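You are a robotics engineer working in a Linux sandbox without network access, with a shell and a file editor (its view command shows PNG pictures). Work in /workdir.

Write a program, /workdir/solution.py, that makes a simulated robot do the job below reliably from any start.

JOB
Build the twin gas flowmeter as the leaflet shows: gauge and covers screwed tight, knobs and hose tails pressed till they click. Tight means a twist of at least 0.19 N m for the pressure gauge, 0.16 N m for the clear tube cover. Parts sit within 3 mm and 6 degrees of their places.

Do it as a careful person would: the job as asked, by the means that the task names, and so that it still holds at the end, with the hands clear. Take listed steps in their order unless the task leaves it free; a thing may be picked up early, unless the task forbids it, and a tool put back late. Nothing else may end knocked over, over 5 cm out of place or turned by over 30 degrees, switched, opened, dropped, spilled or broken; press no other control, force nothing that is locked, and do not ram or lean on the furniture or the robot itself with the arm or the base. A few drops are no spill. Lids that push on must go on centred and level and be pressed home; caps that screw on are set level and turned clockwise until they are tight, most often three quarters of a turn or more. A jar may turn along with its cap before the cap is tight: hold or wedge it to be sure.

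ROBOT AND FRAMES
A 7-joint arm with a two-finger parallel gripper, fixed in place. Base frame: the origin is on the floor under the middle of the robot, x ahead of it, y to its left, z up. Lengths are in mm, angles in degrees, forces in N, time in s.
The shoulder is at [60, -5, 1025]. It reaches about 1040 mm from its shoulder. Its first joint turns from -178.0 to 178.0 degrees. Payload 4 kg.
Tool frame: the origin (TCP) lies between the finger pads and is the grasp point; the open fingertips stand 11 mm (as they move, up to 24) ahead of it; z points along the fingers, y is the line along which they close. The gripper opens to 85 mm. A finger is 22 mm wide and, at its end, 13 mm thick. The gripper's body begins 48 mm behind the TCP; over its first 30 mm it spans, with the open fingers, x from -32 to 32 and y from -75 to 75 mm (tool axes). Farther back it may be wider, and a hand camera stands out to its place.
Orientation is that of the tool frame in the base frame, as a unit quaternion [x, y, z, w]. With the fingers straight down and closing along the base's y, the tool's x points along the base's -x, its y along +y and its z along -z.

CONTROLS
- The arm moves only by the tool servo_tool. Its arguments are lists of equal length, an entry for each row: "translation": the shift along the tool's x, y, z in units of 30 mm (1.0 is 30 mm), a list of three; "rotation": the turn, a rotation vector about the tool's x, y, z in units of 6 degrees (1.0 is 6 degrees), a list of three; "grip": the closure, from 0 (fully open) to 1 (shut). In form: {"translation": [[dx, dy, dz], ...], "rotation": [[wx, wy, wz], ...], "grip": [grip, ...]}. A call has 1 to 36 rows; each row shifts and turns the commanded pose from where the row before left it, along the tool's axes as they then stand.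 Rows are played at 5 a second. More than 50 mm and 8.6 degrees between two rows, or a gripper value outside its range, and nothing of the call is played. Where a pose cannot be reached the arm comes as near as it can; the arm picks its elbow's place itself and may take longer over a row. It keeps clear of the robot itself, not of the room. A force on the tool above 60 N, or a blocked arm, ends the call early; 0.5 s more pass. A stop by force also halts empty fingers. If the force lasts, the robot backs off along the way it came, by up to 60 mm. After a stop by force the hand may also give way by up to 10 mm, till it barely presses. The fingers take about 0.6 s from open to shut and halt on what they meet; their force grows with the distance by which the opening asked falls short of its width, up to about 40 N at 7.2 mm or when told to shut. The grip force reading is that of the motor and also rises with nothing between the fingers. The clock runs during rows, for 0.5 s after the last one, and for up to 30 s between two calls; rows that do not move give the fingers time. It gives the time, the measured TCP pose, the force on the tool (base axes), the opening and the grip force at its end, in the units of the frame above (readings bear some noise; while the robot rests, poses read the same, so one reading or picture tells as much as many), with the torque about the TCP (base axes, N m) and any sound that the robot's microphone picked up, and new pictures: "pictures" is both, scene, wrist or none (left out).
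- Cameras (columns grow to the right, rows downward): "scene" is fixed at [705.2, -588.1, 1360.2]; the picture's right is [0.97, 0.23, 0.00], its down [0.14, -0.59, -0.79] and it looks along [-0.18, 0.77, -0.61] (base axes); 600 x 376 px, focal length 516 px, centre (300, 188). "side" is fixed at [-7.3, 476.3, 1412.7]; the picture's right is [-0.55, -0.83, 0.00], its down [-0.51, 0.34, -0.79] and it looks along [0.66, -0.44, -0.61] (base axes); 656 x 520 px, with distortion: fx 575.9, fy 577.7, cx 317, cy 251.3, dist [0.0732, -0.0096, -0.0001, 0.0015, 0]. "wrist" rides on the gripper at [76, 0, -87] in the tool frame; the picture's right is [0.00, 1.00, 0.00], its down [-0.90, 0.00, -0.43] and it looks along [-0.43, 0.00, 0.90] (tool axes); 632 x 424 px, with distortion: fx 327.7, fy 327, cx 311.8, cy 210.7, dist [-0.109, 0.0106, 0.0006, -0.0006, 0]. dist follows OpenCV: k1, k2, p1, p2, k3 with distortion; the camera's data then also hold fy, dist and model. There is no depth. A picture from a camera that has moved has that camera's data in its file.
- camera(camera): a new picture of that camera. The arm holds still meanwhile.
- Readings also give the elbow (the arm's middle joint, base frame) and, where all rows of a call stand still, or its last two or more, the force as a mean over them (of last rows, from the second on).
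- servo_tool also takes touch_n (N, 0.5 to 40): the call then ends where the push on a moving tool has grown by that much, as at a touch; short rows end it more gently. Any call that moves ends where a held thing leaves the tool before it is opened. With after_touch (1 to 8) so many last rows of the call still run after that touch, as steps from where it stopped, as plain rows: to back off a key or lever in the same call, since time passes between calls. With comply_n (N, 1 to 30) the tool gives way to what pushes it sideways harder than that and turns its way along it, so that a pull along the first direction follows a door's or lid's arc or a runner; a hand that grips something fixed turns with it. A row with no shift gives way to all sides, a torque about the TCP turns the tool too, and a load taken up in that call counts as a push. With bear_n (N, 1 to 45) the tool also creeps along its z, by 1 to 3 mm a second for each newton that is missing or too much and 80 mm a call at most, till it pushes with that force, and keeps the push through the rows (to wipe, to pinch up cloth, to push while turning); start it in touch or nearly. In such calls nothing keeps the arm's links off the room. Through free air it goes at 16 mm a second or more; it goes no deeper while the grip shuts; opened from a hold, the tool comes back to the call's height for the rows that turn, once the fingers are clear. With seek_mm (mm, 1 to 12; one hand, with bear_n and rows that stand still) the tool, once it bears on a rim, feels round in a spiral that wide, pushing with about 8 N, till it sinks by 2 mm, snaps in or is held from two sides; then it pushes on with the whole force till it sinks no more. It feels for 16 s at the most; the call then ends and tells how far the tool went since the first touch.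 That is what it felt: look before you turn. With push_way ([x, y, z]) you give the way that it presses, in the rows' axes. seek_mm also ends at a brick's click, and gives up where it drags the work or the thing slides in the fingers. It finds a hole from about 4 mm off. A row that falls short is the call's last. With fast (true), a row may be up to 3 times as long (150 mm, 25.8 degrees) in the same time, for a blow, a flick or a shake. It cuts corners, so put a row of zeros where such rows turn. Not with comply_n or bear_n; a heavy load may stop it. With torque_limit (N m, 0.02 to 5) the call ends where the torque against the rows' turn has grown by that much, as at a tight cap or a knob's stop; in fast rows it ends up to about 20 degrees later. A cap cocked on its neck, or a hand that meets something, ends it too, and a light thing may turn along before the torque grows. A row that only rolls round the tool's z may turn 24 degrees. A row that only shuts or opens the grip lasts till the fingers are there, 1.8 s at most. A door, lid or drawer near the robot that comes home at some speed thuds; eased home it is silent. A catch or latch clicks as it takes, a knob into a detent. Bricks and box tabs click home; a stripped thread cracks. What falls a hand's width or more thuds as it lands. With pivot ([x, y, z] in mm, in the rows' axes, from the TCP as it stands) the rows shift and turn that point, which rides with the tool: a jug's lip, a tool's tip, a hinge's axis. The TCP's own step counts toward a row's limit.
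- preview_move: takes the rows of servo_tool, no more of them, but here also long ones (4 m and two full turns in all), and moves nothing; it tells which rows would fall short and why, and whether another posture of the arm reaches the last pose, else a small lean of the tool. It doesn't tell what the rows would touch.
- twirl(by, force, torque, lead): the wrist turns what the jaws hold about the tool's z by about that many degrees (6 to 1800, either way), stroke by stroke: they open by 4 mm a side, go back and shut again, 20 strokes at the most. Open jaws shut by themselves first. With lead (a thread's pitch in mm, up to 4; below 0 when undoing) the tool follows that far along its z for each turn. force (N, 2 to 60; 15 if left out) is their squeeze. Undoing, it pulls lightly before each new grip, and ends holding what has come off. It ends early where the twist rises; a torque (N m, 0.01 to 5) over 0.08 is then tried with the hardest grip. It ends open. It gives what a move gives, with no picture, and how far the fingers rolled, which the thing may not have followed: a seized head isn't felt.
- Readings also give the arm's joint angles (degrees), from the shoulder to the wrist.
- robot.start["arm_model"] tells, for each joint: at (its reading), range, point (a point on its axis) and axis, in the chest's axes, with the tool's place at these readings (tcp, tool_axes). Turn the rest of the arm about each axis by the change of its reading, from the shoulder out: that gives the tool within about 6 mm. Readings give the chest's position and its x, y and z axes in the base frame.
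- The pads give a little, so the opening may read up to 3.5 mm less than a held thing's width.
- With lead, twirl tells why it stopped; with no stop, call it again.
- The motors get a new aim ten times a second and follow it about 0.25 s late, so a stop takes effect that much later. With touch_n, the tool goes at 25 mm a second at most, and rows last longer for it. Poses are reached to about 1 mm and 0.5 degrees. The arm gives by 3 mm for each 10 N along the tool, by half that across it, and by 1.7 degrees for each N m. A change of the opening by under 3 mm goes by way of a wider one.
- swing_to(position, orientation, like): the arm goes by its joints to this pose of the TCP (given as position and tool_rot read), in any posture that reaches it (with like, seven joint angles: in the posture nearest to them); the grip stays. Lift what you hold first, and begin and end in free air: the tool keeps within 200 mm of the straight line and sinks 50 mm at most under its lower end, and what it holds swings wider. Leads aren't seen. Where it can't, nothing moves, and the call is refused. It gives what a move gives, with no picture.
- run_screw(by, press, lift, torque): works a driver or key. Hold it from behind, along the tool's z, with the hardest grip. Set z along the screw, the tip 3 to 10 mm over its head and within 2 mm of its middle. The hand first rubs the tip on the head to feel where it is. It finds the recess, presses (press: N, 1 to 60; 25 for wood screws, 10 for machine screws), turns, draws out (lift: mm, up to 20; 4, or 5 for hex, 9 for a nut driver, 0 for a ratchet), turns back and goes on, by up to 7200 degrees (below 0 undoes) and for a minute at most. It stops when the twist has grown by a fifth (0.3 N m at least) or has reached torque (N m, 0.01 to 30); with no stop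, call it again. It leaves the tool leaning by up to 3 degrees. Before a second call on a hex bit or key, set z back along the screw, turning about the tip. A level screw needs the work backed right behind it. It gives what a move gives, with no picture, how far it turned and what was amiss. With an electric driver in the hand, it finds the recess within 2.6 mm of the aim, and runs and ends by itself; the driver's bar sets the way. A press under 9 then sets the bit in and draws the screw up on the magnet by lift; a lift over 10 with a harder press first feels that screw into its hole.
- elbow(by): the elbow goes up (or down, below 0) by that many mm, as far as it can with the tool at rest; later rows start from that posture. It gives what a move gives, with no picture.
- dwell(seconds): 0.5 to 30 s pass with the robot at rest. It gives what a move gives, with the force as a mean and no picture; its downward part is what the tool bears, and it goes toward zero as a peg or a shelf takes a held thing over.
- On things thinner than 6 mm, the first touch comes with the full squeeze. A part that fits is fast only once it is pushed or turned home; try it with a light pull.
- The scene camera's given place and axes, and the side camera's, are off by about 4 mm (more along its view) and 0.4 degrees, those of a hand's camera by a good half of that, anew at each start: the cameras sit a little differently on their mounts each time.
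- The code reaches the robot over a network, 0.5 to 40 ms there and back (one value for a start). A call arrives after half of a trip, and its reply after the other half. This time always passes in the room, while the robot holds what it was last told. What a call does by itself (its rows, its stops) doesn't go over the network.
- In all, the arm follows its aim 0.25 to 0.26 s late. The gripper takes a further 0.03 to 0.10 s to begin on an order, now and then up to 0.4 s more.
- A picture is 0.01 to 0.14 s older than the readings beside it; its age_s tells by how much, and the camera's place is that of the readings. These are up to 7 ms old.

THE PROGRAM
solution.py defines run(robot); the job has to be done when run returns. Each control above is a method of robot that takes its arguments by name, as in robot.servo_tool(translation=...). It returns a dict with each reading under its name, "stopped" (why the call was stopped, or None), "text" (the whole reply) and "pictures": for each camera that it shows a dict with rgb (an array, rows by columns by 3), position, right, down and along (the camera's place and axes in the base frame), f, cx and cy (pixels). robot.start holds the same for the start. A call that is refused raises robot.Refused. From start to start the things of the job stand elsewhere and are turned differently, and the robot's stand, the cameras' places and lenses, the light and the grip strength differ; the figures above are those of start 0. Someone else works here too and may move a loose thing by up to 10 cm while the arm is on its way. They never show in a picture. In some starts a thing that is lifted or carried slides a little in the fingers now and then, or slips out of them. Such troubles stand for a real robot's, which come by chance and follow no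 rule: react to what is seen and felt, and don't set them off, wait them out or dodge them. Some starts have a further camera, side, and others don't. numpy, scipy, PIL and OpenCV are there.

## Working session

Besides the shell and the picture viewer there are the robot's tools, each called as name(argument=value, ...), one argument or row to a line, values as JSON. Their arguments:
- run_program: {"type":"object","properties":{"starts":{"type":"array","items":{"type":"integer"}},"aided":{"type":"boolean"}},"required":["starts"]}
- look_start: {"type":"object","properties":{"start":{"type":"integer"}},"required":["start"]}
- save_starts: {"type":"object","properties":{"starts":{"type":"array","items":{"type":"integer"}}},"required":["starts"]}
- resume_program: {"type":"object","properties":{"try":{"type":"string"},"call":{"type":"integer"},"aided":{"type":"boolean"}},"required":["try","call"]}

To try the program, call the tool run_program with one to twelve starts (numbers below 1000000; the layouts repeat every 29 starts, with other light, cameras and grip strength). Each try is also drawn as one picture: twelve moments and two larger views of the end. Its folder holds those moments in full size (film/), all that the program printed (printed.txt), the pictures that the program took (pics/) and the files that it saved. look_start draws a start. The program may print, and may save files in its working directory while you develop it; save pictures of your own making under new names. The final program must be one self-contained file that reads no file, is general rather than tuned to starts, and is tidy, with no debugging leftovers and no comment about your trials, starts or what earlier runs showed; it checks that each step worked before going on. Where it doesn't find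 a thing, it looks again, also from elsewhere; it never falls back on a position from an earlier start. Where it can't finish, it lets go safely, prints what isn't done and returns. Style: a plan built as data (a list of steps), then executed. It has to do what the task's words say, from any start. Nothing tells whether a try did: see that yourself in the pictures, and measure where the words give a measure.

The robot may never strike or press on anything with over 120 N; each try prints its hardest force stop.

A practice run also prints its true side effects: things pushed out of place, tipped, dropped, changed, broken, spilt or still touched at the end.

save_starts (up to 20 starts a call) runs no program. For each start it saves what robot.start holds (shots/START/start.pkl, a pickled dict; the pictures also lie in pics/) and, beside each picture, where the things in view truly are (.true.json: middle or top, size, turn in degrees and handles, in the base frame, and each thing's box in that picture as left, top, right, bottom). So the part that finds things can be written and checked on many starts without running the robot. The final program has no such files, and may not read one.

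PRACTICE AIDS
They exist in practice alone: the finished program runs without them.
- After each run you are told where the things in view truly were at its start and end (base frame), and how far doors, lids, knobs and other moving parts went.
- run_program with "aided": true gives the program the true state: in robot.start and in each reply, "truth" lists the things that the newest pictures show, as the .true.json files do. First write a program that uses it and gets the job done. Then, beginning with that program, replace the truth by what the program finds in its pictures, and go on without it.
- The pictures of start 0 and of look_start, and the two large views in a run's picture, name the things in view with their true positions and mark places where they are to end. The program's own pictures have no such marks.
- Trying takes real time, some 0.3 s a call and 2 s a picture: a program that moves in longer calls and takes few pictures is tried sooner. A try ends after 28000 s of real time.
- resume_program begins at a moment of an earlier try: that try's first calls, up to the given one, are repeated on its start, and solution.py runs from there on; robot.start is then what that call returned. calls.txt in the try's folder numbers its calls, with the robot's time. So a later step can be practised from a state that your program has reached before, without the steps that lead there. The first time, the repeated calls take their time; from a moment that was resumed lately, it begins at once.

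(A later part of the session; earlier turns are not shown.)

```bash
cd /workdir/dev; ls; wc -l src/*; cat build.sh; cat lg; ./lg 032_start27 | tail -120
```

```text
__pycache__
ba.py
base.py
base2.py
build.sh
cam.py
cock.py
col.py
collect1.py
drop2.py
drop_hook.py
ed.py
final_v1.py
hook.py
lg
lib.py
mont.py
skew_test.py
slid.py
src
src_v1
src_v2
src_v3
src_v4
src_v5
tools
truth.py
   22 src/a_head.py
  172 src/b_geom.py
  155 src/c_parts.py
  315 src/d_view.py
  365 src/e_bench.py
  299 src/f_plan.py
  108 src/g_arm.py
  165 src/h_eye.py
  316 src/i_job.py
 1917 total
#!/bin/bash
cd /workdir/dev; cat src/*.py > ../solution.py; [ "$1" = final ] || cat hook.py >> ../solution.py; [ -n "$2" ] && echo "$2" >> ../solution.py; python -m py_compile ../solution.py; rm -rf ../__pycache__
#!/bin/bash
# lg RUN [grep pattern]
sed 's/stopped in row/STOP/; s/: the force.*//; s/: the torque.*/ TQ/; s/  */ /g; s/\. servo //; s/\[ /[/g; s/ \]/]/g; s/ => None//; s/ (0s)//; s/\[\. \. \. \. \. \.\]//; s/ax\[-\?0\. -\?0\. 1\.\] //g' /workdir/runs/$1/log.txt | grep -E "${2:-.}" | cut -c1-${3:-170}
 2024 #1117 foot [705.6 169.2 779.5] az266 F [1.5, 2.2, 1.1] Tz -0.19 [-0.01, 0.07] gap 36.1 q [22 -9 87 -107] STOP 36 TQ
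 2024 #1117 stroke [704.83 169. 785.1] 260.12 => False
 2026 #1118 foot [705.5 169.2 779.5] az265 F [-0.1, 0.8, 0.0] Tz 0.08 gap 36.1 q [22 -9 87 -107] 
 2027 #1119 foot [705.6 169. 779.5] az264 F [-0.3, 1.0, -0.2] Tz 0.16 gap 36.1 q [22 -9 88 -109] 
 2028 #1120 foot [705.6 169.1 779.5] az262 F [-0.5, 0.0, 0.2] Tz 0.21 gap 36.1 q [22 -10 89 -110] 
 2029 #1121 foot [705.5 169.1 779.5] az261 F [-1.0, 0.2, -0.3] Tz 0.18 gap 36.1 q [23 -10 89 -111] 
 2030 #1122 foot [705.5 169.1 779.4] az259 F [-1.3, -0.4, 0.0] Tz 0.22 gap 36.1 q [23 -10 90 -113] 
 2031 #1123 foot [705.7 169. 779.4] az258 F [-1.2, 0.2, 0.6] Tz 0.24 gap 36.1 q [23 -10 91 -114] 
 2032 #1124 foot [705.7 168.9 779.4] az256 F [-0.8, -0.3, 0.1] Tz 0.24 gap 36.1 q [23 -11 92 -116] 
 2033 #1125 foot [705.7 169. 779.4] az255 F [-1.3, -0.9, 0.5] Tz 0.27 gap 36.1 q [23 -11 92 -117] 
 2034 #1126 foot [705.6 169. 779.4] az254 F [-1.8, -0.4, -0.6] Tz 0.26 gap 36.1 q [23 -11 93 -119] 
 2036 #1127 foot [705.5 168.9 779.4] az252 F [-0.6, 0.1, 0.6] Tz 0.3 gap 36.1 q [23 -12 94 -120] 
 2036 #1127 tighten [704.83 169. 785.1] T(P[707. 170. 888.] az15 t10 > P[707. 169. 882.] az15 t10 w36+13 [-130 130]) => True
 2053 #1136 . elbow tcp [699.9 170. 952.] az174 F [0.5, 0.2, -0.3] Tz -0.03 gap 84.8 q [-19 26 55 140] 
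 2054 #1138 inspect cover -1 => <cover [705. 169. 830.] s0 err[-0.2 0.2 -1.] t0>
 2054 #1138 confirm cover -1 True
 2054 #1138 screw_on cover -1 (3s)
 2062 #1141 sight <cover [697. 318. 812.] s0 err[0.6 -0. 0.5] t0> .. m0.91
 2064 #1142 tcp [693.6 317.3 897.4] az12 F [-0.5, -0.8, -0.2] Tz -0.02 gap 48.8 q [20 -11 40 -10] 
 2065 #1143 tcp [695. 318.1 899.7] az12 F [-0.5, -0.7, -1.1] Tz 0.0 gap 48.8 q [20 -11 40 -10] 
 2067 #1144 tcp [693.3 317.7 877.6] az12 F [-0.1, 0.7, 0.3] Tz 0.0 gap 48.8 q [19 -11 37 -10] 
 2069 #1145 tcp [694.2 317.8 869.1] az12 F [0.2, -0.2, 0.0] Tz 0.02 gap 48.8 q [19 -11 36 -10] 
 2070 #1146 tcp [694.2 317.9 866.3] az12 F [-0.7, 0.8, -0.3] Tz 0.01 gap 48.8 q [19 -11 36 -10] 
 2070 #1147 tcp [694.3 316.9 864.2] az12 F [-0.4, -0.3, 0.2] Tz -0.01 gap 48.8 q [19 -11 35 -10] 
 2072 #1148 tcp [694.3 316.9 864.3] az12 F [0.0, -0.3, 0.6] Tz -0.03 gap 35.7 q [19 -11 35 -10] 
 2072 #1148 take <cover [697. 318. 812.] s0 err[0.6 -0. 0.5] t0> => T(P[694. 317. 864.] az12 t25 > P[789. 80. 883.] az6 t25 w36+13 [-70 70]) (2s)
 2078 #1152 carry P[789. 80. 1007.] az6 t25
 2078 #1152 bring cover 1 => T(P[694. 317. 864.] az12 t25 > P[789. 80. 883.] az6 t25 w36+13 [-70 70]) (2s)
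 2094 #1161 foot [791.9 79.8 784.7] az6 F [2.8, 2.2, -1.0] Tz -0.01 [-0.08, -0.17] gap 35.7 q [16 -19 41 12] STOP 3
 2096 #1163 foot [789.3 78.7 784.9] az36 F [-3.2, 0.0, 1.3] Tz -0.38 gap 36.0 q [0 -18 48 45] 
 2098 #1164 foot [788.8 80.3 784.9] az-4 F [-2.6, -2.2, 3.0] Tz 0.01 gap 36.0 q [22 -17 42 -1] 
 2098 #1164 stroke [791.13 79.96 785.1] 40 => True
 2100 #1165 foot [788.5 80.3 784.9] az-4 F [-3.0, -0.7, 0.3] Tz 0.03 [0.0, 0.0] gap 36.0 q [22 -17 42 -1] STOP 4
 2100 #1165 start_thread [791.13 79.96 785.1] T(P[694. 317. 864.] az12 t25 > P[789. 80. 883.] az6 t25 w36+13 [-70 70])
 2100 #1166 foot [788.5 80.4 784.9] az-4 F [-2.8, -2.0, 2.1] Tz 0.02 gap 36.0 q [22 -17 42 -1] 
 2102 #1167 foot [789.9 82.7 784.6] az-64 F [-2.3, -0.9, 1.1] Tz 0.05 gap 36.0 q [45 -18 82 -71] 
 2102 #1167 stroke [791.13 79.96 785.1] 59.89 => True
 2104 #1168 foot [790.9 83.4 783.5] az-64 F [0.0, 0.1, 1.4] Tz -0.02 gap 44.8 q [45 -18 82 -71] 
 2108 #1169 foot [791. 80.3 785.] az76 F [-0.6, -0.5, -0.4] Tz 0.01 gap 44.8 q [-13 -12 80 80] 
 2109 #1170 foot [791. 80.1 783.6] az76 F [-0.4, 0.1, -0.6] Tz -0.03 gap 44.8 q [-12 -12 80 79] 
 2111 #1171 foot [791.6 79.4 784.3] az76 F [0.3, -0.3, -0.2] Tz -0.01 gap 36.0 q [-12 -12 80 79] 
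 2111 #1172 foot [791.6 79.4 784.3] az76 F [-0.1, 0.0, 2.0] Tz -0.04 gap 36.0 q [-12 -12 80 79] 
 2116 #1173 foot [790.4 80.9 784.] az-63 F [4.0, -1.0, 2.7] Tz 0.0 gap 36.0 q [44 -18 82 -70] 
 2116 #1173 stroke [791.13 79.96 785.1] 139.79 => True
 2117 #1174 foot [788.8 80.4 782.9] az-63 F [0.4, 0.3, -0.3] Tz 0.01 gap 45.2 q [44 -17 83 -71] 
 2122 #1175 foot [790.9 80.4 783.6] az76 F [0.4, -0.2, 0.4] Tz -0.02 gap 45.2 q [-13 -12 81 79] 
 2122 #1176 foot [790.9 79.9 784.5] az76 F [-0.6, 0.0, 0.3] Tz 0.0 gap 45.2 q [-13 -12 81 79] 
 2124 #1177 foot [791.3 79.9 784.6] az76 F [0.0, -0.5, -0.3] Tz -0.01 gap 36.1 q [-13 -12 81 79] 
 2124 #1178 foot [791.3 79.9 784.6] az76 F [0.0, 0.1, 1.7] Tz 0.01 gap 36.1 q [-13 -12 81 79] 
 2129 #1179 foot [791.3 80.2 783.7] az-64 F [-0.3, 2.9, 3.1] Tz 0.0 gap 36.1 q [44 -17 81 -70] 
 2129 #1179 stroke [791.13 79.96 785.1] 139.83 => True
 2130 #1180 foot [791.3 79.1 782.8] az-64 F [-0.8, -0.1, -0.3] Tz 0.0 gap 45.2 q [44 -17 81 -70] 
 2135 #1181 foot [790.6 81.2 782.6] az76 F [0.1, 0.0, 0.7] Tz -0.01 gap 45.2 q [-13 -12 81 79] 
 2136 #1182 foot [791.2 79.3 783.9] az76 F [-1.5, -0.3, -0.6] Tz -0.01 gap 45.2 q [-13 -12 81 79] 
 2137 #1183 foot [791.2 79.5 784.] az76 F [0.5, 0.1, 0.8] Tz -0.02 gap 35.0 q [-13 -12 81 79] 
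 2138 #1184 foot [791.2 79.5 784.] az76 F [0.3, -0.1, 2.8] Tz -0.01 gap 35.0 q [-13 -12 81 79] 
 2142 #1185 foot [790.9 80.7 783.2] az-64 F [2.9, 2.3, 0.8] Tz 0.03 gap 35.0 q [45 -17 81 -71] 
 2142 #1185 stroke [791.13 79.96 785.1] 140.04 => True
 2144 #1186 foot [790.9 80.9 783.3] az-64 F [-0.2, 0.0, -0.9] Tz -0.04 gap 44.9 q [44 -17 81 -71] 
 2149 #1187 foot [791. 79. 782.7] az76 F [-0.2, -0.3, -0.4] Tz 0.01 gap 44.9 q [-15 -10 80 79] 
 2150 #1188 foot [790.9 79.6 782.6] az76 F [-0.4, 0.4, -0.6] Tz -0.05 gap 44.9 q [-15 -10 80 79] 
 2152 #1189 foot [791.2 79. 782.9] az76 F [-0.2, -0.2, -0.1] Tz 0.03 gap 36.0 q [-15 -10 81 79] 
 2152 #1190 foot [791.2 79. 782.9] az76 F [0.0, 0.1, 3.2] Tz -0.01 gap 36.0 q [-15 -10 81 79] 
 2157 #1191 foot [790.6 81.1 782.7] az-64 F [-0.8, 0.3, 3.0] Tz -0.02 gap 36.0 q [43 -16 81 -71] 
 2157 #1191 stroke [791.13 79.96 785.1] 139.85 => True
 2158 #1192 foot [790.1 81.9 781.1] az-64 F [0.0, 0.1, 0.7] Tz -0.02 gap 45.3 q [43 -16 81 -71] 
 2163 #1193 foot [790.7 79. 783.] az76 F [-0.4, -0.5, 0.2] Tz 0.01 gap 45.3 q [-15 -10 81 79] 
 2164 #1194 foot [791.8 81. 781.6] az76 F [0.0, 0.0, -0.2] Tz -0.01 gap 45.3 q [-15 -10 81 79] 
 2165 #1195 foot [791.6 80.5 782.3] az76 F [-0.5, -0.6, -0.7] Tz 0.02 gap 36.1 q [-15 -10 80 79] 
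 2166 #1196 foot [791.7 80.5 782.3] az76 F [-3.3, -1.0, 3.3] Tz 0.01 gap 36.1 q [-15 -10 81 79] 
 2170 #1197 foot [791.5 79.2 781.6] az-64 F [0.0, -2.0, 3.3] Tz -0.02 gap 36.1 q [44 -16 81 -71] 
 2170 #1197 stroke [791.13 79.96 785.1] 140.09 => True
 2172 #1198 foot [791.2 80.4 780.2] az-64 F [0.1, -0.5, -0.2] Tz 0.02 gap 45.3 q [44 -16 81 -72] 
 2176 #1199 foot [790.9 80.9 781.6] az76 F [0.8, 0.2, -0.6] Tz 0.0 gap 45.3 q [-14 -11 81 79] 
 2177 #1200 foot [791.3 79.3 781.8] az76 F [-0.5, -0.8, 0.3] Tz -0.01 gap 45.3 q [-14 -11 81 79] 
 2178 #1201 foot [791.2 79.2 781.9] az76 F [0.3, -1.0, 0.3] Tz -0.01 gap 35.9 q [-14 -11 81 79] 
 2179 #1202 foot [791.2 79.2 781.9] az76 F [-0.3, 0.2, 3.0] Tz 0.02 gap 35.9 q [-14 -11 81 79] 
 2184 #1203 foot [790.7 81.3 781.3] az-64 F [4.1, 1.4, 1.8] Tz 0.06 gap 35.9 q [43 -17 81 -71] 
 2184 #1203 stroke [791.13 79.96 785.1] 140.11 => True
 2186 #1204 foot [790.7 81.5 781.4] az-64 F [0.5, 0.7, -0.2] Tz -0.03 gap 44.7 q [43 -16 81 -71] 
 2190 #1205 foot [790.8 79.3 780.6] az76 F [-1.0, 0.1, 0.1] Tz -0.03 gap 44.7 q [-16 -8 80 79] 
 2191 #1206 foot [790.8 79.7 779.8] az76 F [-0.2, 0.4, -0.1] Tz 0.0 gap 44.7 q [-17 -8 80 78] 
 2192 #1207 foot [791.2 79.3 780.4] az76 F [0.7, -1.7, -0.3] Tz -0.01 gap 36.1 q [-17 -8 80 78] 
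 2193 #1208 foot [791.2 79.3 780.4] az76 F [0.3, -2.8, 0.7] Tz -0.03 gap 36.1 q [-17 -8 80 78] 
 2197 #1209 foot [790.9 81.3 780.] az-64 F [0.3, -0.8, 1.7] Tz -0.04 gap 36.1 q [43 -16 81 -71] 
 2197 #1209 stroke [791.13 79.96 785.1] 139.63 => True
 2199 #1210 foot [791. 81. 779.] az-64 F [0.5, 0.4, 0.0] Tz 0.02 gap 45.2 q [42 -16 80 -71] 
 2203 #1211 foot [790.3 81.2 780.4] az76 F [0.0, 1.1, -0.8] Tz -0.01 gap 45.2 q [-16 -9 79 79] 
 2204 #1212 foot [790.4 80.7 779.8] az76 F [0.2, 0.4, 1.2] Tz 0.01 gap 45.2 q [-16 -9 81 79] 
 2205 #1213 foot [791.2 79.2 781.4] az76 F [0.2, 1.1, 3.1] Tz 0.0 gap 36.0 q [-16 -9 81 78] 
 2206 #1214 foot [791.2 79.2 781.4] az76 F [0.5, 0.0, 3.6] Tz -0.01 gap 36.0 q [-16 -9 81 78] 
 2211 #1215 foot [790.8 81.5 780.7] az-64 F [0.3, 0.9, 3.5] Tz 0.03 gap 36.0 q [42 -15 81 -71] 
 2211 #1215 stroke [791.13 79.96 785.1] 140.14 => True
 2212 #1216 foot [790.7 81.4 779.5] az-64 F [-1.0, 0.4, 0.8] Tz -0.02 gap 45.3 q [42 -15 81 -71] 
 2216 #1217 foot [791.5 79.4 780.4] az76 F [0.2, 0.2, 0.2] Tz -0.02 gap 45.3 q [-16 -9 80 79] 
 2217 #1218 foot [790.8 79.7 779.4] az76 F [0.4, -0.1, 0.4] Tz 0.03 gap 45.3 q [-16 -8 81 78] 
 2219 #1219 foot [790.7 80. 779.] az76 F [-1.0, -0.1, 0.1] Tz -0.01 gap 35.3 q [-16 -8 81 78] 
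 2219 #1220 foot [790.7 80. 779.] az76 F [-0.8, -0.1, 2.6] Tz -0.01 gap 35.3 q [-16 -8 81 78] 
 2224 #1221 foot [791.6 80.9 778.6] az-64 F [1.3, 2.3, 2.5] Tz 0.05 gap 35.3 q [43 -16 80 -71] 
 2224 #1221 stroke [791.13 79.96 785.1] 139.93 => True
 2225 #1222 foot [791.7 79.9 778.] az-64 F [-0.4, -0.1, 0.2] Tz 0.0 gap 44.7 q [42 -16 80 -71] 
 2230 #1223 foot [790.5 79.5 779.7] az76 F [-0.1, -0.2, 0.6] Tz 0.02 gap 44.7 q [-16 -9 79 79] 
 2230 #1224 foot [792.6 79.7 779.2] az76 F [0.6, -0.1, -0.4] Tz 0.04 gap 44.7 q [-16 -9 80 79] 
 2232 #1225 foot [791.4 80. 778.7] az76 F [-3.7, -0.9, 1.8] Tz 0.0 gap 36.0 q [-16 -9 80 79] 
 2233 #1226 foot [791.4 80. 778.7] az76 F [-4.2, -0.5, 2.4] Tz 0.01 gap 36.0 q [-16 -9 80 79] 
 2236 #1227 foot [791.6 80. 778.6] az7 F [-0.5, 0.1, 0.1] Tz -0.21 [0.0, 0.02] gap 36.0 q [10 -12 38 8] STOP 12 TQ
 2236 #1227 stroke [791.13 79.96 785.1] 140.12 => False
 2237 #1228 foot [791.6 80. 778.6] az6 F [0.2, 0.3, -0.2] Tz 0.21 gap 36.0 q [10 -12 38 7] 
 2238 #1229 foot [791.7 80. 778.6] az4 F [-0.5, 0.3, -0.1] Tz 0.2 gap 36.0 q [11 -12 38 6] 
 2239 #1230 foot [791.8 80. 778.6] az3 F [0.2, -1.1, 0.6] Tz 0.25 gap 36.0 q [12 -12 38 4] 
 2240 #1231 foot [791.8 80. 778.6] az1 F [0.0, -0.9, -0.5] Tz 0.27 gap 36.0 q [13 -12 38 2] 
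 2241 #1232 foot [791.5 80. 778.6] az0 F [-0.2, -1.3, 0.7] Tz 0.28 gap 36.0 q [14 -12 39 0] 
 2241 #1232 tighten [791.13 79.96 785.1] T(P[694. 317. 864.] az12 t25 > P[789. 80. 883.] az6 t25 w36+13 [-70 70]) => True
 2254 #1237 . elbow tcp [724.4 97. 945.7] az-14 F [-0.6, 0.3, 0.0] Tz 0.03 gap 85.2 q [16 -56 -27 25] 
 2267 #1240 . swing tcp [724.6 96. 1069.6] az-14 F [-0.2, -0.4, 0.4] Tz -0.02 gap 85.2 q [0 90 30 -109] 
 2286 #1247 . elbow tcp [742.4 29.7 1040.1] az46 F [0.4, -0.2, 0.1] Tz -0.03 gap 85.2 q [2 -74 55 109] 
 2288 #1249 inspect cover 1 => <cover [792. 80. 830.] s0 err[0.8 -0. -0.6] t0>
 2288 #1249 confirm cover 1 True
 2288 #1249 screw_on cover 1 (3s)
 2292 #1251 empty_hand
```

```bash
cd /workdir/dev; cat src/i_job.py src/h_eye.py
```

```text
# ---------------------------------------------------------------- the work

PITCH = 1.5
SLIDE = 10.0            # a part that has slid further than this in the fingers is not turned
ATTEMPTS = 7            # at any one step
ANY_SLANT = (0, 90, -90, 180)
TURNINGS = (((0,), FINGER_MARGIN), ((90, -90), FINGER_MARGIN), (ANY_SLANT, SNUG_MARGIN))    # slants to reach; room
FEELING = [radius * heading(azimuth) for radius, step in ((0, 360), (1.2, 60), (2.4, 45), (0, 360))
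           for azimuth in range(0, 360, step)]


class Job:
    """The handling of the parts."""

    def __init__(self, robot):
        self.arm, self.bench = Arm(robot), Bench()
        self.lookout = Lookout(self.arm, self.bench)

    def has_done(self, step):
        return bool(self.bench.fitted(step.kind, step.side) if step.kind else self.bench.firm)

    def survey(self, *_):
        self.lookout.survey()

    # -- taking and putting down

    def take(self, part, plan):
        """Looks at a part, plans with `plan` how to move it, and closes the fingers on it; None if there is no way."""
        arm, kind, transfer = self.arm, part.kind, plan()
        if transfer:
            self.lookout.sight(part, transfer.pick.R)
            transfer = plan()
        if not transfer:
            return None
        arm.travel(transfer.pick.raised(35), Obstacles(self.bench), transfer.opening)
        self.bench.parts.remove(part)
        arm.glide(np.zeros(3), transfer.pick.p, (15, 6, 2, 0), 5)
        if arm.pose.p[2] > transfer.pick.p[2] + 2.5:
            self.bench.snags.append(transfer.pick)
            raise Setback(f"the fingers met something beside the {kind.name}")
        arm.set_fingers(0)
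        if not -4.5 - transfer.give < arm.gap - transfer.width < 3:
            arm.set_fingers(transfer.opening)
            raise Setback(f"the fingers did not close on the {kind.name}")
        self.bench.snags.clear()
        arm.held, arm.width = part.gripped(arm.pose), transfer.width
        return transfer

    def carry(self, goal):
        self.arm.lift(16 + self.arm.held.kind.sunk, 6)
        self.arm.travel(goal, Obstacles(self.bench))

    def let_go(self, play=RELEASE_PLAY):
        """Opens the fingers and takes them off the part; gives the part as it was left."""
        arm = self.arm
        part, arm.held = arm.held.carried(arm.pose), None
        arm.set_fingers(arm.width + play)
        arm.lift(30, 8)
        return part

    def put_down(self, place):
        self.carry(place.raised(12 + self.arm.held.kind.slack))
        self.arm.glide(np.zeros(3), place.p, (5, -6), 2)
        return self.let_go(WIDE_PLAY)

    def nudge(self, part, start, end, shift):
        """Slides a part along with the shut fingers; gives it as it is then expected to be."""
        arm = self.arm
        arm.travel(start.raised(35), Obstacles(self.bench), 1.0)
        self.bench.parts.remove(part)
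        if arm.glide(np.zeros(3), start.p, (15, 6, 2, 0), 4):
            arm.move(end, 3, touch_n=2.5)
        arm.move(arm.pose.shifted(-4 * unit(shift)), 4)
        arm.lift(30, 8)
        return Part(part.kind, part.pose.shifted(shift))

    def find_again(self, part):
        found, score = self.lookout.study(part)
        if score < convincing(part.kind):
            raise Setback(f"the {part.kind.name} did not stay where it was put")
        self.bench.parts.append(found)
        return found

    def set_out(self, part, slants, margin):
        """Moves a part into the open so that it rests at one of `slants`; None if there is no way."""
        transfer = self.take(part, lambda: plan_turning(self.bench, part, slants, margin))
        return transfer and self.find_again(self.put_down(transfer.place))

    def turn_over(self, part, make_room=True):
        """Brings a part a step nearer to standing upright in the open; gives it as it then rests."""
        bench = self.bench
        for turning in TURNINGS:
            if moved := self.set_out(part, *turning):
                return moved
        others = [other for other in bench.loose() if other is not part and norm(other.middle - part.middle) < 130]
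        others = sorted(others, key=lambda other: norm((other.middle - part.middle)[:2]) - other.kind.height / 2)[:3]
        if make_room and others and plan_turning(bench, part, *TURNINGS[-1], without=others):
            self.turn_over(others[0], make_room=False)
            return part
        if push := plan_nudge(bench, part):
            return self.find_again(self.nudge(part, *push))
        if moved := self.set_out(part, ANY_SLANT, BRUSHING_MARGIN):
            return moved
        raise Setback(f"the {part.kind.name} cannot be reached")

    def bring(self, kind, side):
        """Takes a loose part of a kind, standing it up first if need be, and holds it over or on its seat."""
        bench = self.bench
        seat, twin = bench.seat(kind, side), bench.seat(kind, -side)
        part = max(bench.loose(kind), key=lambda p: (norm((p.middle - seat)[:2]) < 2 * kind.radius, p.upright,
                                                     norm(p.pose.p - twin) - norm(p.pose.p - seat)))
        for _ in range(9):
            transfer = self.take(part, lambda: plan_fitting(bench, part, side)) if part.upright else None
            if transfer:
                if not bench.is_at_seat(part, side):
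                    self.carry(self.presenting(seat + approach_height(kind) * UP, transfer.place))
                return transfer
            part = self.turn_over(part)
        raise Setback(f"the {kind.name} cannot be brought to the block")

    def presenting(self, foot, like):
        """The pose, turned like another, that has the held part upright with its foot at `foot`."""
        held = self.arm.held
        return holding(foot, azimuth_of(like.R), lean_of(held.axis), held.pose.p)

    # -- fitting

    def lower(self, mouth, rim, touch):
        """Brings the held part's foot down to just over the height `rim`; False if it meets something."""
        arm = self.arm
        heights = np.r_[np.arange(arm.foot[2] - rim - 25, 14, -25), 9, 6, 3.5, 1.5]
        return arm.glide(arm.held.pose.p, lifted(mouth[:2], rim), heights[heights < arm.foot[2] - rim], touch)

    def press(self, level, force):
        """Pushes the held part's foot down towards a height, with about this force at the most."""
        return self.arm.lift(level - self.arm.foot[2], 1.25, touch_n=force)

    def enter(self, mouth, depth, forces):
        """Pushes the held part into its seat by up to `depth`, feeling round if it lands on the rim."""
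        arm, kind, rim = self.arm, self.arm.held.kind, mouth[2]
        arm.clicked = False
        for offset in FEELING:
            if self.lower(mouth + offset, rim, forces[0]):
                self.press(mouth[2] - depth, forces[0])
            for force in forces[1:]:
                self.press(mouth[2] - depth, force)
            if kind.clicks and not arm.clicked and arm.foot[2] < rim - 4.5:
                self.press(mouth[2] - depth, 1.5 * forces[-1])
            if arm.clicked if kind.clicks else arm.foot[2] < rim - 3:
                return
            rim = max(rim, arm.foot[2])
            if not arm.lift(min(depth, 13), 2, touch_n=5):
                self.press(mouth[2] - depth, forces[-1])
                return
        raise Setback(f"the {kind.name} does not go in")

    def confirm(self, kind, side, run_down=False):
        """Lets go, looks whether the part sits in its place, and notes it as fitted.

        A part that has been `run_down` its whole thread is known to be at the right height.
        """
        self.let_go()
        seat, part = self.bench.seat(kind, side), self.lookout.inspect(kind, side)
        if not (part and norm((part.pose.p - seat)[:2]) <= 3 and slant_of(part.axis) <= 6
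                and (run_down or part.pose.p[2] <= seat[2] + 2.5)):
            raise Setback(f"the {kind.name} does not sit in its place")
        self.bench.parts.append(Part(kind, Pose(seat, np.eye(3)), side))

    def push_in(self, kind, side):
        """Presses a part into or onto its seat."""
        self.bring(kind, side)
        self.enter(self.bench.mouth(kind, side), kind.travel + 10, (4, 12))
        self.confirm(kind, side)

    def drop_in(self, kind, side):
        """Sets a float into the mouth of its tube and lets it slide down."""
        self.bring(kind, side)
        self.enter(self.bench.mouth(kind, side), kind.pad_floor - 1.5, (2.5,))
        self.confirm(kind, side)

    def screw_on(self, kind, side):
        """Sets a part on its thread and turns it clockwise, stroke by stroke, until it is tight."""
        arm, mouth = self.arm, self.bench.mouth(kind, side)
        transfer = self.bring(kind, side)
        self.start_thread(mouth, transfer)
        (low, high), rim, turned = transfer.sweep, min(arm.foot[2], mouth[2]), 0.0
        start, left = self.presenting(lifted(mouth[:2], rim), transfer.place), kind.travel + rim - mouth[2]
        for _ in range(3 + int(360 * (kind.travel / PITCH + 3) / max(high - low, 10))):
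            span = transfer.leeway(arm.pose)[0]
            tight = not self.stroke(mouth, span) and self.tighten(mouth, transfer)
            unused = transfer.leeway(arm.pose)[0]
            turned += span - unused
            if tight:
                return self.confirm(kind, side, PITCH * turned / 360 > kind.travel - 2)
            arm.set_fingers(kind.width + RELEASE_PLAY + 2)
            level = start.raised(-min(PITCH * turned / 360, left))
            back = [level.turned(a, mouth) for a in np.linspace(low + unused, high, 2 + int((high - low) / 7.5))]
            arm.follow(back)
            arm.move(back[-1])
            arm.set_fingers(0)
        raise Setback(f"the {kind.name} does not get tight")

    def start_thread(self, mouth, transfer):
        """Sets the held part on its thread and turns it a little, feeling round until it holds against a light pull."""
        arm, kind, aim = self.arm, self.arm.held.kind, mouth
        for offset in FEELING[1:]:
            if self.lower(aim, mouth[2], 3) and self.press(mouth[2] - kind.travel - 3, 3):
                raise Setback(f"the {kind.name} meets no thread")
            push = arm.force * [1, 1, 0]
            way = 1.5 * unit(push) * (norm(push) > 2.5)
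            if arm.foot[2] < mouth[2] + SLIDE:
                back = min(transfer.leeway(arm.pose)[1], 30)
                arm.follow([arm.pose.turned(a, mouth) for a in np.linspace(0, back, 6)])
                self.stroke(mouth, min(transfer.leeway(arm.pose)[0], 40))
            aim = arm.foot + way if way.any() else mouth + offset
            if not arm.move(arm.pose.shifted(way + 6 * UP), 2, touch_n=4) and arm.foot[2] < mouth[2] + SLIDE:
                return
        raise Setback(f"the {kind.name} does not catch its thread")

    def stroke(self, centre, span):
        """Turns the held part clockwise by `span`, bearing on it lightly; False if the torque rises before that."""
        arm = self.arm
        arm.lift(-1.5, 2)
        swept = np.linspace(0, span, 2 + int(abs(span) / 7))[1:]
        return arm.follow([arm.pose.turned(-a, centre).raised(-PITCH * a / 360) for a in swept], torque_limit=0.12)

    def tighten(self, centre, transfer):
        """Creeps on clockwise while it can; tells whether the torque has stayed well above what counts as tight."""
        arm, twist, firm = self.arm, self.arm.held.kind.twist, 0
        for _ in range(20):
            if transfer.leeway(arm.pose)[0] < 0:
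                break
            arm.move(arm.pose.turned(-1.5, centre), rest=2)
            if norm(arm.force[:2]) > 8:
                break
            torque = arm.torque[2] + np.cross(arm.pose.p - centre, arm.force)[2] / 1000
            firm = firm + 1 if torque > twist + 0.08 else 0
            if firm >= 3 or torque > 2.6 * twist:
                return True
        return False

    # -- after a setback

    def empty_hand(self):
        """Puts down what the hand holds, or leaves it where it is fast, and lifts the hand clear."""
        arm = self.arm
        if arm.held and not arm.lift(15, 3, touch_n=5):
            self.let_go()
        if arm.held:
            tilts = sorted((wrapped(lean_of(arm.held.axis) - slant) for slant in ANY_SLANT),
                           key=lambda tilt: abs(tilt - lean_of(arm.pose.R[2])))
            obstacles = Obstacles(self.bench)
            spots = self.bench.free_spots(arm.held.carried(arm.pose), obstacles)
            place = plan_set_down(arm.held, arm.width, tilts[0], spots, obstacles)[1]
            if not place:
                raise Setback(f"there is no room to put the {arm.held.kind.name} down")
            self.put_down(place)
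        arm.rise()

    def recover(self, plan):
        """Gets back to knowing where everything is; a part that has ended up on its seat is taken on from there."""
        bench = self.bench
        self.empty_hand()
        if not bench.firm:
            return
        views = self.lookout.take_stock()
        step = next(step for step in plan if not self.has_done(step))
        part = step.kind in bench.missing() and self.lookout.inspect(step.kind, step.side)
        if part:
            pose = Pose(part.pose.p, np.eye(3)) if part.upright else part.pose
            bench.parts.append(Part(part.kind, pose, step.side if part.kind is FLOAT else 0))
        for side in (-1, 1):
            self.lookout.check_column(side)
        self.lookout.find_missing(views)


@dataclass(frozen=True)
class Step:
    words: str
    action: callable
    kind: Kind = None
    side: int = 1


PLAN = [Step("find the block and the parts", Job.survey),
        Step("screw the pressure gauge tight", Job.screw_on, GAUGE)] + [
    Step(words.format(which), action, kind, side)
    for words, action, kind in (("press the {} valve knob till it clicks", Job.push_in, KNOB),
                                ("press the {} hose tail till it clicks", Job.push_in, TAIL),
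                                ("seat the {} seal cup", Job.push_in, CUP),
                                ("stand the {} scale tube in its cup", Job.push_in, TUBE),
                                ("drop the {} float into its tube", Job.drop_in, FLOAT),
                                ("put the stopper on the {} tube", Job.push_in, STOPPER),
                                ("screw the {} tube cover tight", Job.screw_on, COVER))
    for which, side in (("left", -1), ("right", 1))]


def run(robot):
    job, setbacks, upset = Job(robot), Counter(), False
    while (due := [step for step in PLAN if not job.has_done(step)]) and setbacks[due[0]] < ATTEMPTS:
        step = due[0]
        try:
            if upset:
                job.recover(PLAN)
            else:
                step.action(job, step.kind, step.side)
            upset = False
        except (Setback, robot.Refused) as setback:
            print(f"{step.words}: {setback}")
            setbacks[step] += 1
            upset = True
    for _ in range(2):
        with suppress(Setback, robot.Refused):
            job.empty_hand()
            break
    print("Not done: " + "; ".join(step.words for step in due) if due else "The flowmeter is built.")
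# ---------------------------------------------------------------- looking round

SURVEY = [(560, azimuth, 90, 15) for azimuth in range(-6, 80, 14)] + [(700, azimuth, 0, 30) for azimuth in (48, 28, 8)]
WIDER_SURVEY = ([(760, azimuth, 0, 30) for azimuth in range(-20, 90, 18)]
                + [(480, azimuth, -90, 15) for azimuth in range(90, -30, -20)])


def survey_pose(radius, azimuth, side, tilt):
    R = attitude(azimuth + side, tilt)
    return Pose(lifted((SHOULDER + radius * heading(azimuth))[:2], TABLE + 430) - R @ CAMERA_AT, R)


class Lookout:
    """Keeps the bench up to date with the hand camera."""

    def __init__(self, arm, bench):
        self.arm, self.bench = arm, bench
        self.first_views = []

    def sweep(self, stations):
        """Pictures from high above."""
        arm, views = self.arm, []
        for pose in (survey_pose(*station) for station in stations):
            if views:
                arm.follow(between(arm.pose, pose) + [pose])
                arm.straighten()
            else:
                arm.rise()
                arm.opening = FULL_GAP
                arm.swing(pose)
            views.append(arm.look())
        return views

    def look_at(self, target, wish, distance=165, subject=(), **wishes):
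        obstacles = Obstacles(self.bench, also=subject, floor=self.bench.safe_level())
        pose = viewpoint(target, wish, distance, obstacles, Obstacles(self.bench, subject, target), **wishes)
        self.arm.travel(pose, obstacles, FULL_GAP)
        return self.arm.look()

    def two_looks(self, part, target, wish, distance, slant=0.0):
        first = self.look_at(target, wish, distance, [part], slant=slant)
        return [first, self.look_at(target, first.tool.R, distance, [part], slant=slant, unlike=first)]

    def survey(self):
        """Finds the block, the tray, the leaflet and the parts, and learns the camera's mount on the block."""
        bench, views = self.bench, []
        bench.parts = []
        for stations in (SURVEY, WIDER_SURVEY):
            views += self.sweep(stations)
            self.arm.optics.white = white_of([view.rgb for view in views[:7]])
            bench.block, bench.leaflet = find_block(views), find_leaflet(views)
            if bench.block and bench.leaflet:
                break
        if not bench.block:
            raise Setback("the block is not in sight")
        self.first_views = views[:len(SURVEY)]
        self.calibrate(views)
        views += self.views_of_block()
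        self.calibrate(views)
        bench.tray, bench.leaflet = find_tray(views), find_leaflet(views) or bench.leaflet
        self.find_missing(views, trusting=True)
        bench.note_table()

    def views_of_block(self):
        middle = self.bench.block.to_world([0, 0, 40])
        radial = bearing(middle - SHOULDER)
        wishes = ((100, 10, 200), (50, 10, 240), (0, 0, 200), (0, 45, 210), (-50, 10, 240), (-100, 10, 200))
        return [self.look_at(middle, attitude(radial + side, tilt), distance) for side, tilt, distance in wishes]

    def calibrate(self, views):
        bench = self.bench
        bench.block = adjust(views, block_outline, bench.block, (5, 5, 0, 0, 0, 3, 2, 2, 2, 0.3, 0.3, 0.3),
                             windows=(16, 8, 4, 3, 2, 1.5, 1.5))
        if agreement(views, block_outline, bench.block)[0] < 0.5:
            raise Setback("the block does not match its pictures")

    def take_stock(self):
        """Sees whether everything is still where it was, and forgets the parts that are not; gives its views."""
        bench, views = self.bench, self.sweep(SURVEY)
        for view, earlier in zip(views, self.first_views):
            view.compare(earlier)
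        bench.tray = find_tray(views) or bench.tray
        bench.parts = [part for part in bench.parts if part.side or still_there(views, part)]
        block = find_block(views)
        block = block and adjust(views, block_outline, block, (5, 5, 0, 0, 0, 3), windows=(4, 2.5, 1.5, 1.5))
        if block and norm(block.to_world(np.eye(3) * 100) - bench.block.to_world(np.eye(3) * 100)).max() > 1.5:
            bench.move_block(block)
            bench.move_block(adjust(self.views_of_block(), block_outline, block, (5, 5, 0, 0, 0, 3),
                                    windows=(8, 4, 3, 2, 1.5, 1.5)))
        return views

    def check_column(self, side):
        """Sees whether the top part over a seal cup is still there, and forgets those that have come off."""
        bench = self.bench
        if bench.fitted(COVER, side) or any(bench.is_at_seat(part, side) for part in bench.loose()):
            return
        for part in filter(None, (bench.fitted(kind, side) for kind in (STOPPER, FLOAT, TUBE))):
            if self.inspect(part.kind, side):
                return
            bench.parts.remove(part)

    def find_missing(self, views, trusting=False):
        """Accounts for every part, looking closer and from elsewhere as needed; the tall ones come first."""
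        bench, doubts = self.bench, []
        for breadth in (1, 3):
            if breadth > 1 and bench.missing():
                views = self.sweep(WIDER_SURVEY)
            for fallen in (False, True):
                for kind in sorted(bench.missing(), key=lambda kind: -kind.height):
                    fits = bench.candidates(views, kind, fallen, breadth)
                    doubts += self.search(kind, fits, fallen, trusting and not fallen and kind is not STOPPER)
        for part, score in sorted(doubts, key=lambda fit: -fit[1]):
            if part.kind in bench.missing() and score > plausible(part.kind) and bench.has_room_for(part):
                bench.parts.append(part)
        if bench.missing():
            raise Setback("not in sight: " + ", ".join(kind.name for kind in bench.missing()))

    def search(self, kind, fits, fallen, trusting):
        """Goes through the likeliest places of a kind of part until all are found; gives the doubtful fits."""
        bench, studied, doubts = self.bench, [], []
        for part, score in sorted(fits, key=lambda fit: -fit[1]):
            if kind not in bench.missing() or len(studied) == 4 or score < (LIKELY if fallen else 2 * LIKELY):
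                break
            if bench.has_room_for(part) and all(norm(part.middle - place) > 8 for place in studied):
                studied.append(part.middle)
                if not (trusting and score > SURE):
                    part, score = self.study(part)
                if score > convincing(kind) and bench.has_room_for(part):
                    bench.parts.append(part)
                else:
                    doubts.append((part, score))
        return doubts

    def study(self, guess):
        """Tells from two sides how a part rests near a guessed place, and the merit of that fit."""
        kind, middle = guess.kind, guess.middle
        views = self.two_looks(guess, middle, attitude(bearing(middle - SHOULDER), 15), 160 + kind.height / 2)
        fits = self.bench.recognise(views, kind, middle[:2], kind.height / 2, 8 + kind.height / 10, True)
        leaning = [settle(views, part, loose=True) for part, _ in fits[:3] if part.slanting]
        fits += [(part, merit(views, part) - 0.06) for part in leaning if part.bottom > TABLE - 1.5]
        return max(fits, key=lambda fit: fit[1])

    def sight(self, part, wish):
        """Takes a close look at a loose part just before it is taken, and a second one if it seems to have shifted."""
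        views, target = [], part.at(part.kind.mark)
        for _ in range(2):
            views.append(self.look_at(target, wish, subject=[part], unlike=views[0] if views else None))
            found = settle(views, Part(part.kind, best_match(views, outline_of(part), [part.pose], 4)[0]))
            if merit(views, found) < plausible(part.kind):
                self.bench.parts.remove(part)
                raise Setback(f"the {part.kind.name} is no longer where it was")
            if norm(found.middle - part.middle) < 1.5:
                break
        part.pose = found.pose

    def inspect(self, kind, side):
        """Looks at a seat from two sides; gives the part that is on it, as it stands, or None."""
        home = Part(kind, Pose(self.bench.seat(kind, side), np.eye(3)))
        reach = 0 if kind is FLOAT else kind.travel
        views = self.two_looks(Part(kind, home.pose.raised(reach)), home.at(kind.mark), self.arm.pose.R, 165, 35)
        if kind is FLOAT:
            return home if holds_float(views, home.pose.p) else None
        return fit_on_seat(views, home)
```

```bash
cd /workdir/dev; ./lg 032_start27 'tube' 200 | head -60; cat ../runs/032_start27/printed.txt | tail -30; cat slid.py
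```

```text
 103 #57 study <tube [667. 368. 784.] s0 err[0.4 -0.4 0.] t0> => [<tube [668. 368. 784.] s0 err[0.9 0. 0.] t0> 0.57] m0.57 (3s)
 103 #57 search tube False True => [] (7s)
 704 #376 sight <tube [623. 413. 784.] s0 err[0.7 0.3 0.] t0> .. m0.55
 714 #384 take <tube [623. 413. 784.] s0 err[0.7 0.3 0.] t0> => T(P[627. 415. 841.] az21 t5 > P[709. 170. 864.] az15 t5 w16+13 ) (2s)
 714 #384 SLID scale tube 16.5
 722 #388 bring tube -1 => T(P[627. 415. 841.] az21 t5 > P[709. 170. 864.] az15 t5 w16+13 ) (2s)
 880 #497 /push_in/enter SETBACK the scale tube does not go in
 892 #504 put_down P[632. 48. 821.] az5 t5 => <tube [628. 48. 795.] s0 err[-39.3 -320. 10.7] t0>
 928 #531 take_stock => . missing ['scale tube'] (2s)
 947 #539 inspect tube -1
 958 #545 study <tube [627. 47. 780.] s0 err[-0.5 -0.5 0.] t0> => [<tube [627. 48. 780.] s0 err[-0.3 -0.4 0.] t0> 0.37] m0.37 (2s)
 958 #545 search tube False False => [] (4s)
 967 #549 sight <tube [668. 367. 784.] s0 err[0.7 -0.6 0.] t0> .. m0.60
 977 #557 take <tube [668. 367. 784.] s0 err[0.7 -0.6 0.] t0> => T(P[668. 367. 826.] az-29 t15 > P[705. 169. 865.] az15 t15 w16+13 ) (2s)
 986 #561 bring tube -1 => T(P[668. 367. 826.] az-29 t15 > P[705. 169. 865.] az15 t15 w16+13 ) (2s)
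 1015 #578 inspect tube -1 => <tube [705. 169. 822.] s0 err[-0.3 -0.8 -1.5] t0> (1s)
 1015 #578 confirm tube -1 (1s)
 1015 #578 push_in tube -1 (3s)
 1020 #581 /push_in/bring/take/sight SETBACK the scale tube is no longer where it was
 1060 #608 take_stock => . missing ['scale tube'] (2s)
 1078 #616 inspect tube 1
 1084 #622 inspect tube -1 => <tube [705. 169. 825.] s1 err[-0.4 -0.8 2.] t0>
 1102 #630 study <tube [627. 47. 780.] s0 err[-0.3 -0.7 0.] t0> => [<tube [627. 47. 780.] s0 err[-0.1 -0.7 0.] t0> 0.37] m0.37 (2s)
 1102 #630 search tube False False => [] (5s)
 1110 #634 /push_in/bring/take/sight SETBACK the scale tube is no longer where it was
 1148 #661 take_stock => . missing ['scale tube'] (3s)
 1166 #669 inspect tube 1
 1172 #675 inspect tube -1 => <tube [705. 170. 823.] s0 err[-0.3 -0.4 -0.3] t0>
 1191 #683 study <tube [627. 47. 780.] s0 err[-0.4 -0.6 0.] t0> => [<tube [627. 47. 780.] s0 err[0. -0.6 0.] t0> 0.39] m0.39 (2s)
 1191 #683 search tube False False => [] (7s)
 1199 #687 /push_in/bring/take/sight SETBACK the scale tube is no longer where it was
 1237 #714 take_stock => . missing ['scale tube'] (2s)
 1257 #723 inspect tube 1
 1263 #729 inspect tube -1 => <tube [705. 169. 822.] s0 err[-0. -0.7 -0.9] t0>
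 1280 #736 study <tube [627. 47. 780.] s0 err[-0.4 -0.6 0.] t0> => [<tube [627. 47. 780.] s0 err[-0.1 -0.5 0.] t0> 0.35] m0.35 (2s)
 1280 #736 search tube False False => [] (6s)
 1288 #740 /push_in/bring/take/sight SETBACK the scale tube is no longer where it was
 1327 #767 take_stock => . missing ['scale tube'] (3s)
 1344 #775 inspect tube 1 (1s)
 1350 #781 inspect tube -1 => <tube [705. 170. 822.] s1 err[-0.1 -0.4 -0.7] t0>
 1367 #788 study <tube [627. 47. 780.] s0 err[-0.3 -0.5 0.] t0> => [<tube [627. 48. 780.] s0 err[-0.3 -0. 0.] t0> 0.35] m0.35 (3s)
 1367 #788 search tube False False => [] (7s)
 1375 #791 sight <tube [627. 48. 780.] s0 err[0.3 0.1 0.] t0> .. m0.18
 1384 #798 take <tube [627. 48. 780.] s0 err[0.3 0.1 0.] t0> => T(P[627. 48. 822.] az50 t15 > P[791. 80. 865.] az6 t15 w16+13 ) (2s)
 1394 #803 bring tube 1 => T(P[627. 48. 822.] az50 t15 > P[791. 80. 865.] az6 t15 w16+13 ) (2s)
 1426 #821 inspect tube 1 => <tube [791. 80. 821.] s0 err[0.3 0.3 -1.7] t0> (1s)
 1426 #821 confirm tube 1 (1s)
 1426 #821 push_in tube 1 (2s)
 1733 #975 SLID tube cover 17.4
 1786 #1012 /screw_on/start_thread SETBACK the tube cover does not catch its thread
 1824 #1042 take_stock => . missing ['tube cover'] (2s)
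stand the left scale tube in its cup: the scale tube does not go in
stand the right scale tube in its cup: the scale tube is no longer where it was
stand the right scale tube in its cup: the scale tube is no longer where it was
stand the right scale tube in its cup: the scale tube is no longer where it was
stand the right scale tube in its cup: the scale tube is no longer where it was
screw the left tube cover tight: the tube cover does not catch its thread
The flowmeter is built.
import os as _os
_rng=np.random.default_rng(int.from_bytes(_os.urandom(4),'little'))
_todo=[COVER,TUBE]+[[GAUGE,TAIL,KNOB,CUP,STOPPER,FLOAT][i] for i in _rng.permutation(6)[:2]]
_take=Job.take
def _slid(j,part,plan):
    kind=part.kind
    if kind not in _todo or not part.upright: return _take(j,part,plan)
    d=(kind.slack-3.5)*_rng.uniform(.7,1)
    def plan2():
        t=plan()
        if t: t.pick=t.pick.raised(d)
        return t
    try: t=_take(j,part,plan2)
    except Setback: _todo.remove(kind); raise
    if t:
        _todo.remove(kind); h=j.arm.held; j.arm.held=Part(kind,h.pose.shifted(j.arm.pose.R.T@(d*UP))); _say('SLID',kind.name,round(d,1))
    return t
Job.take=_slid
```

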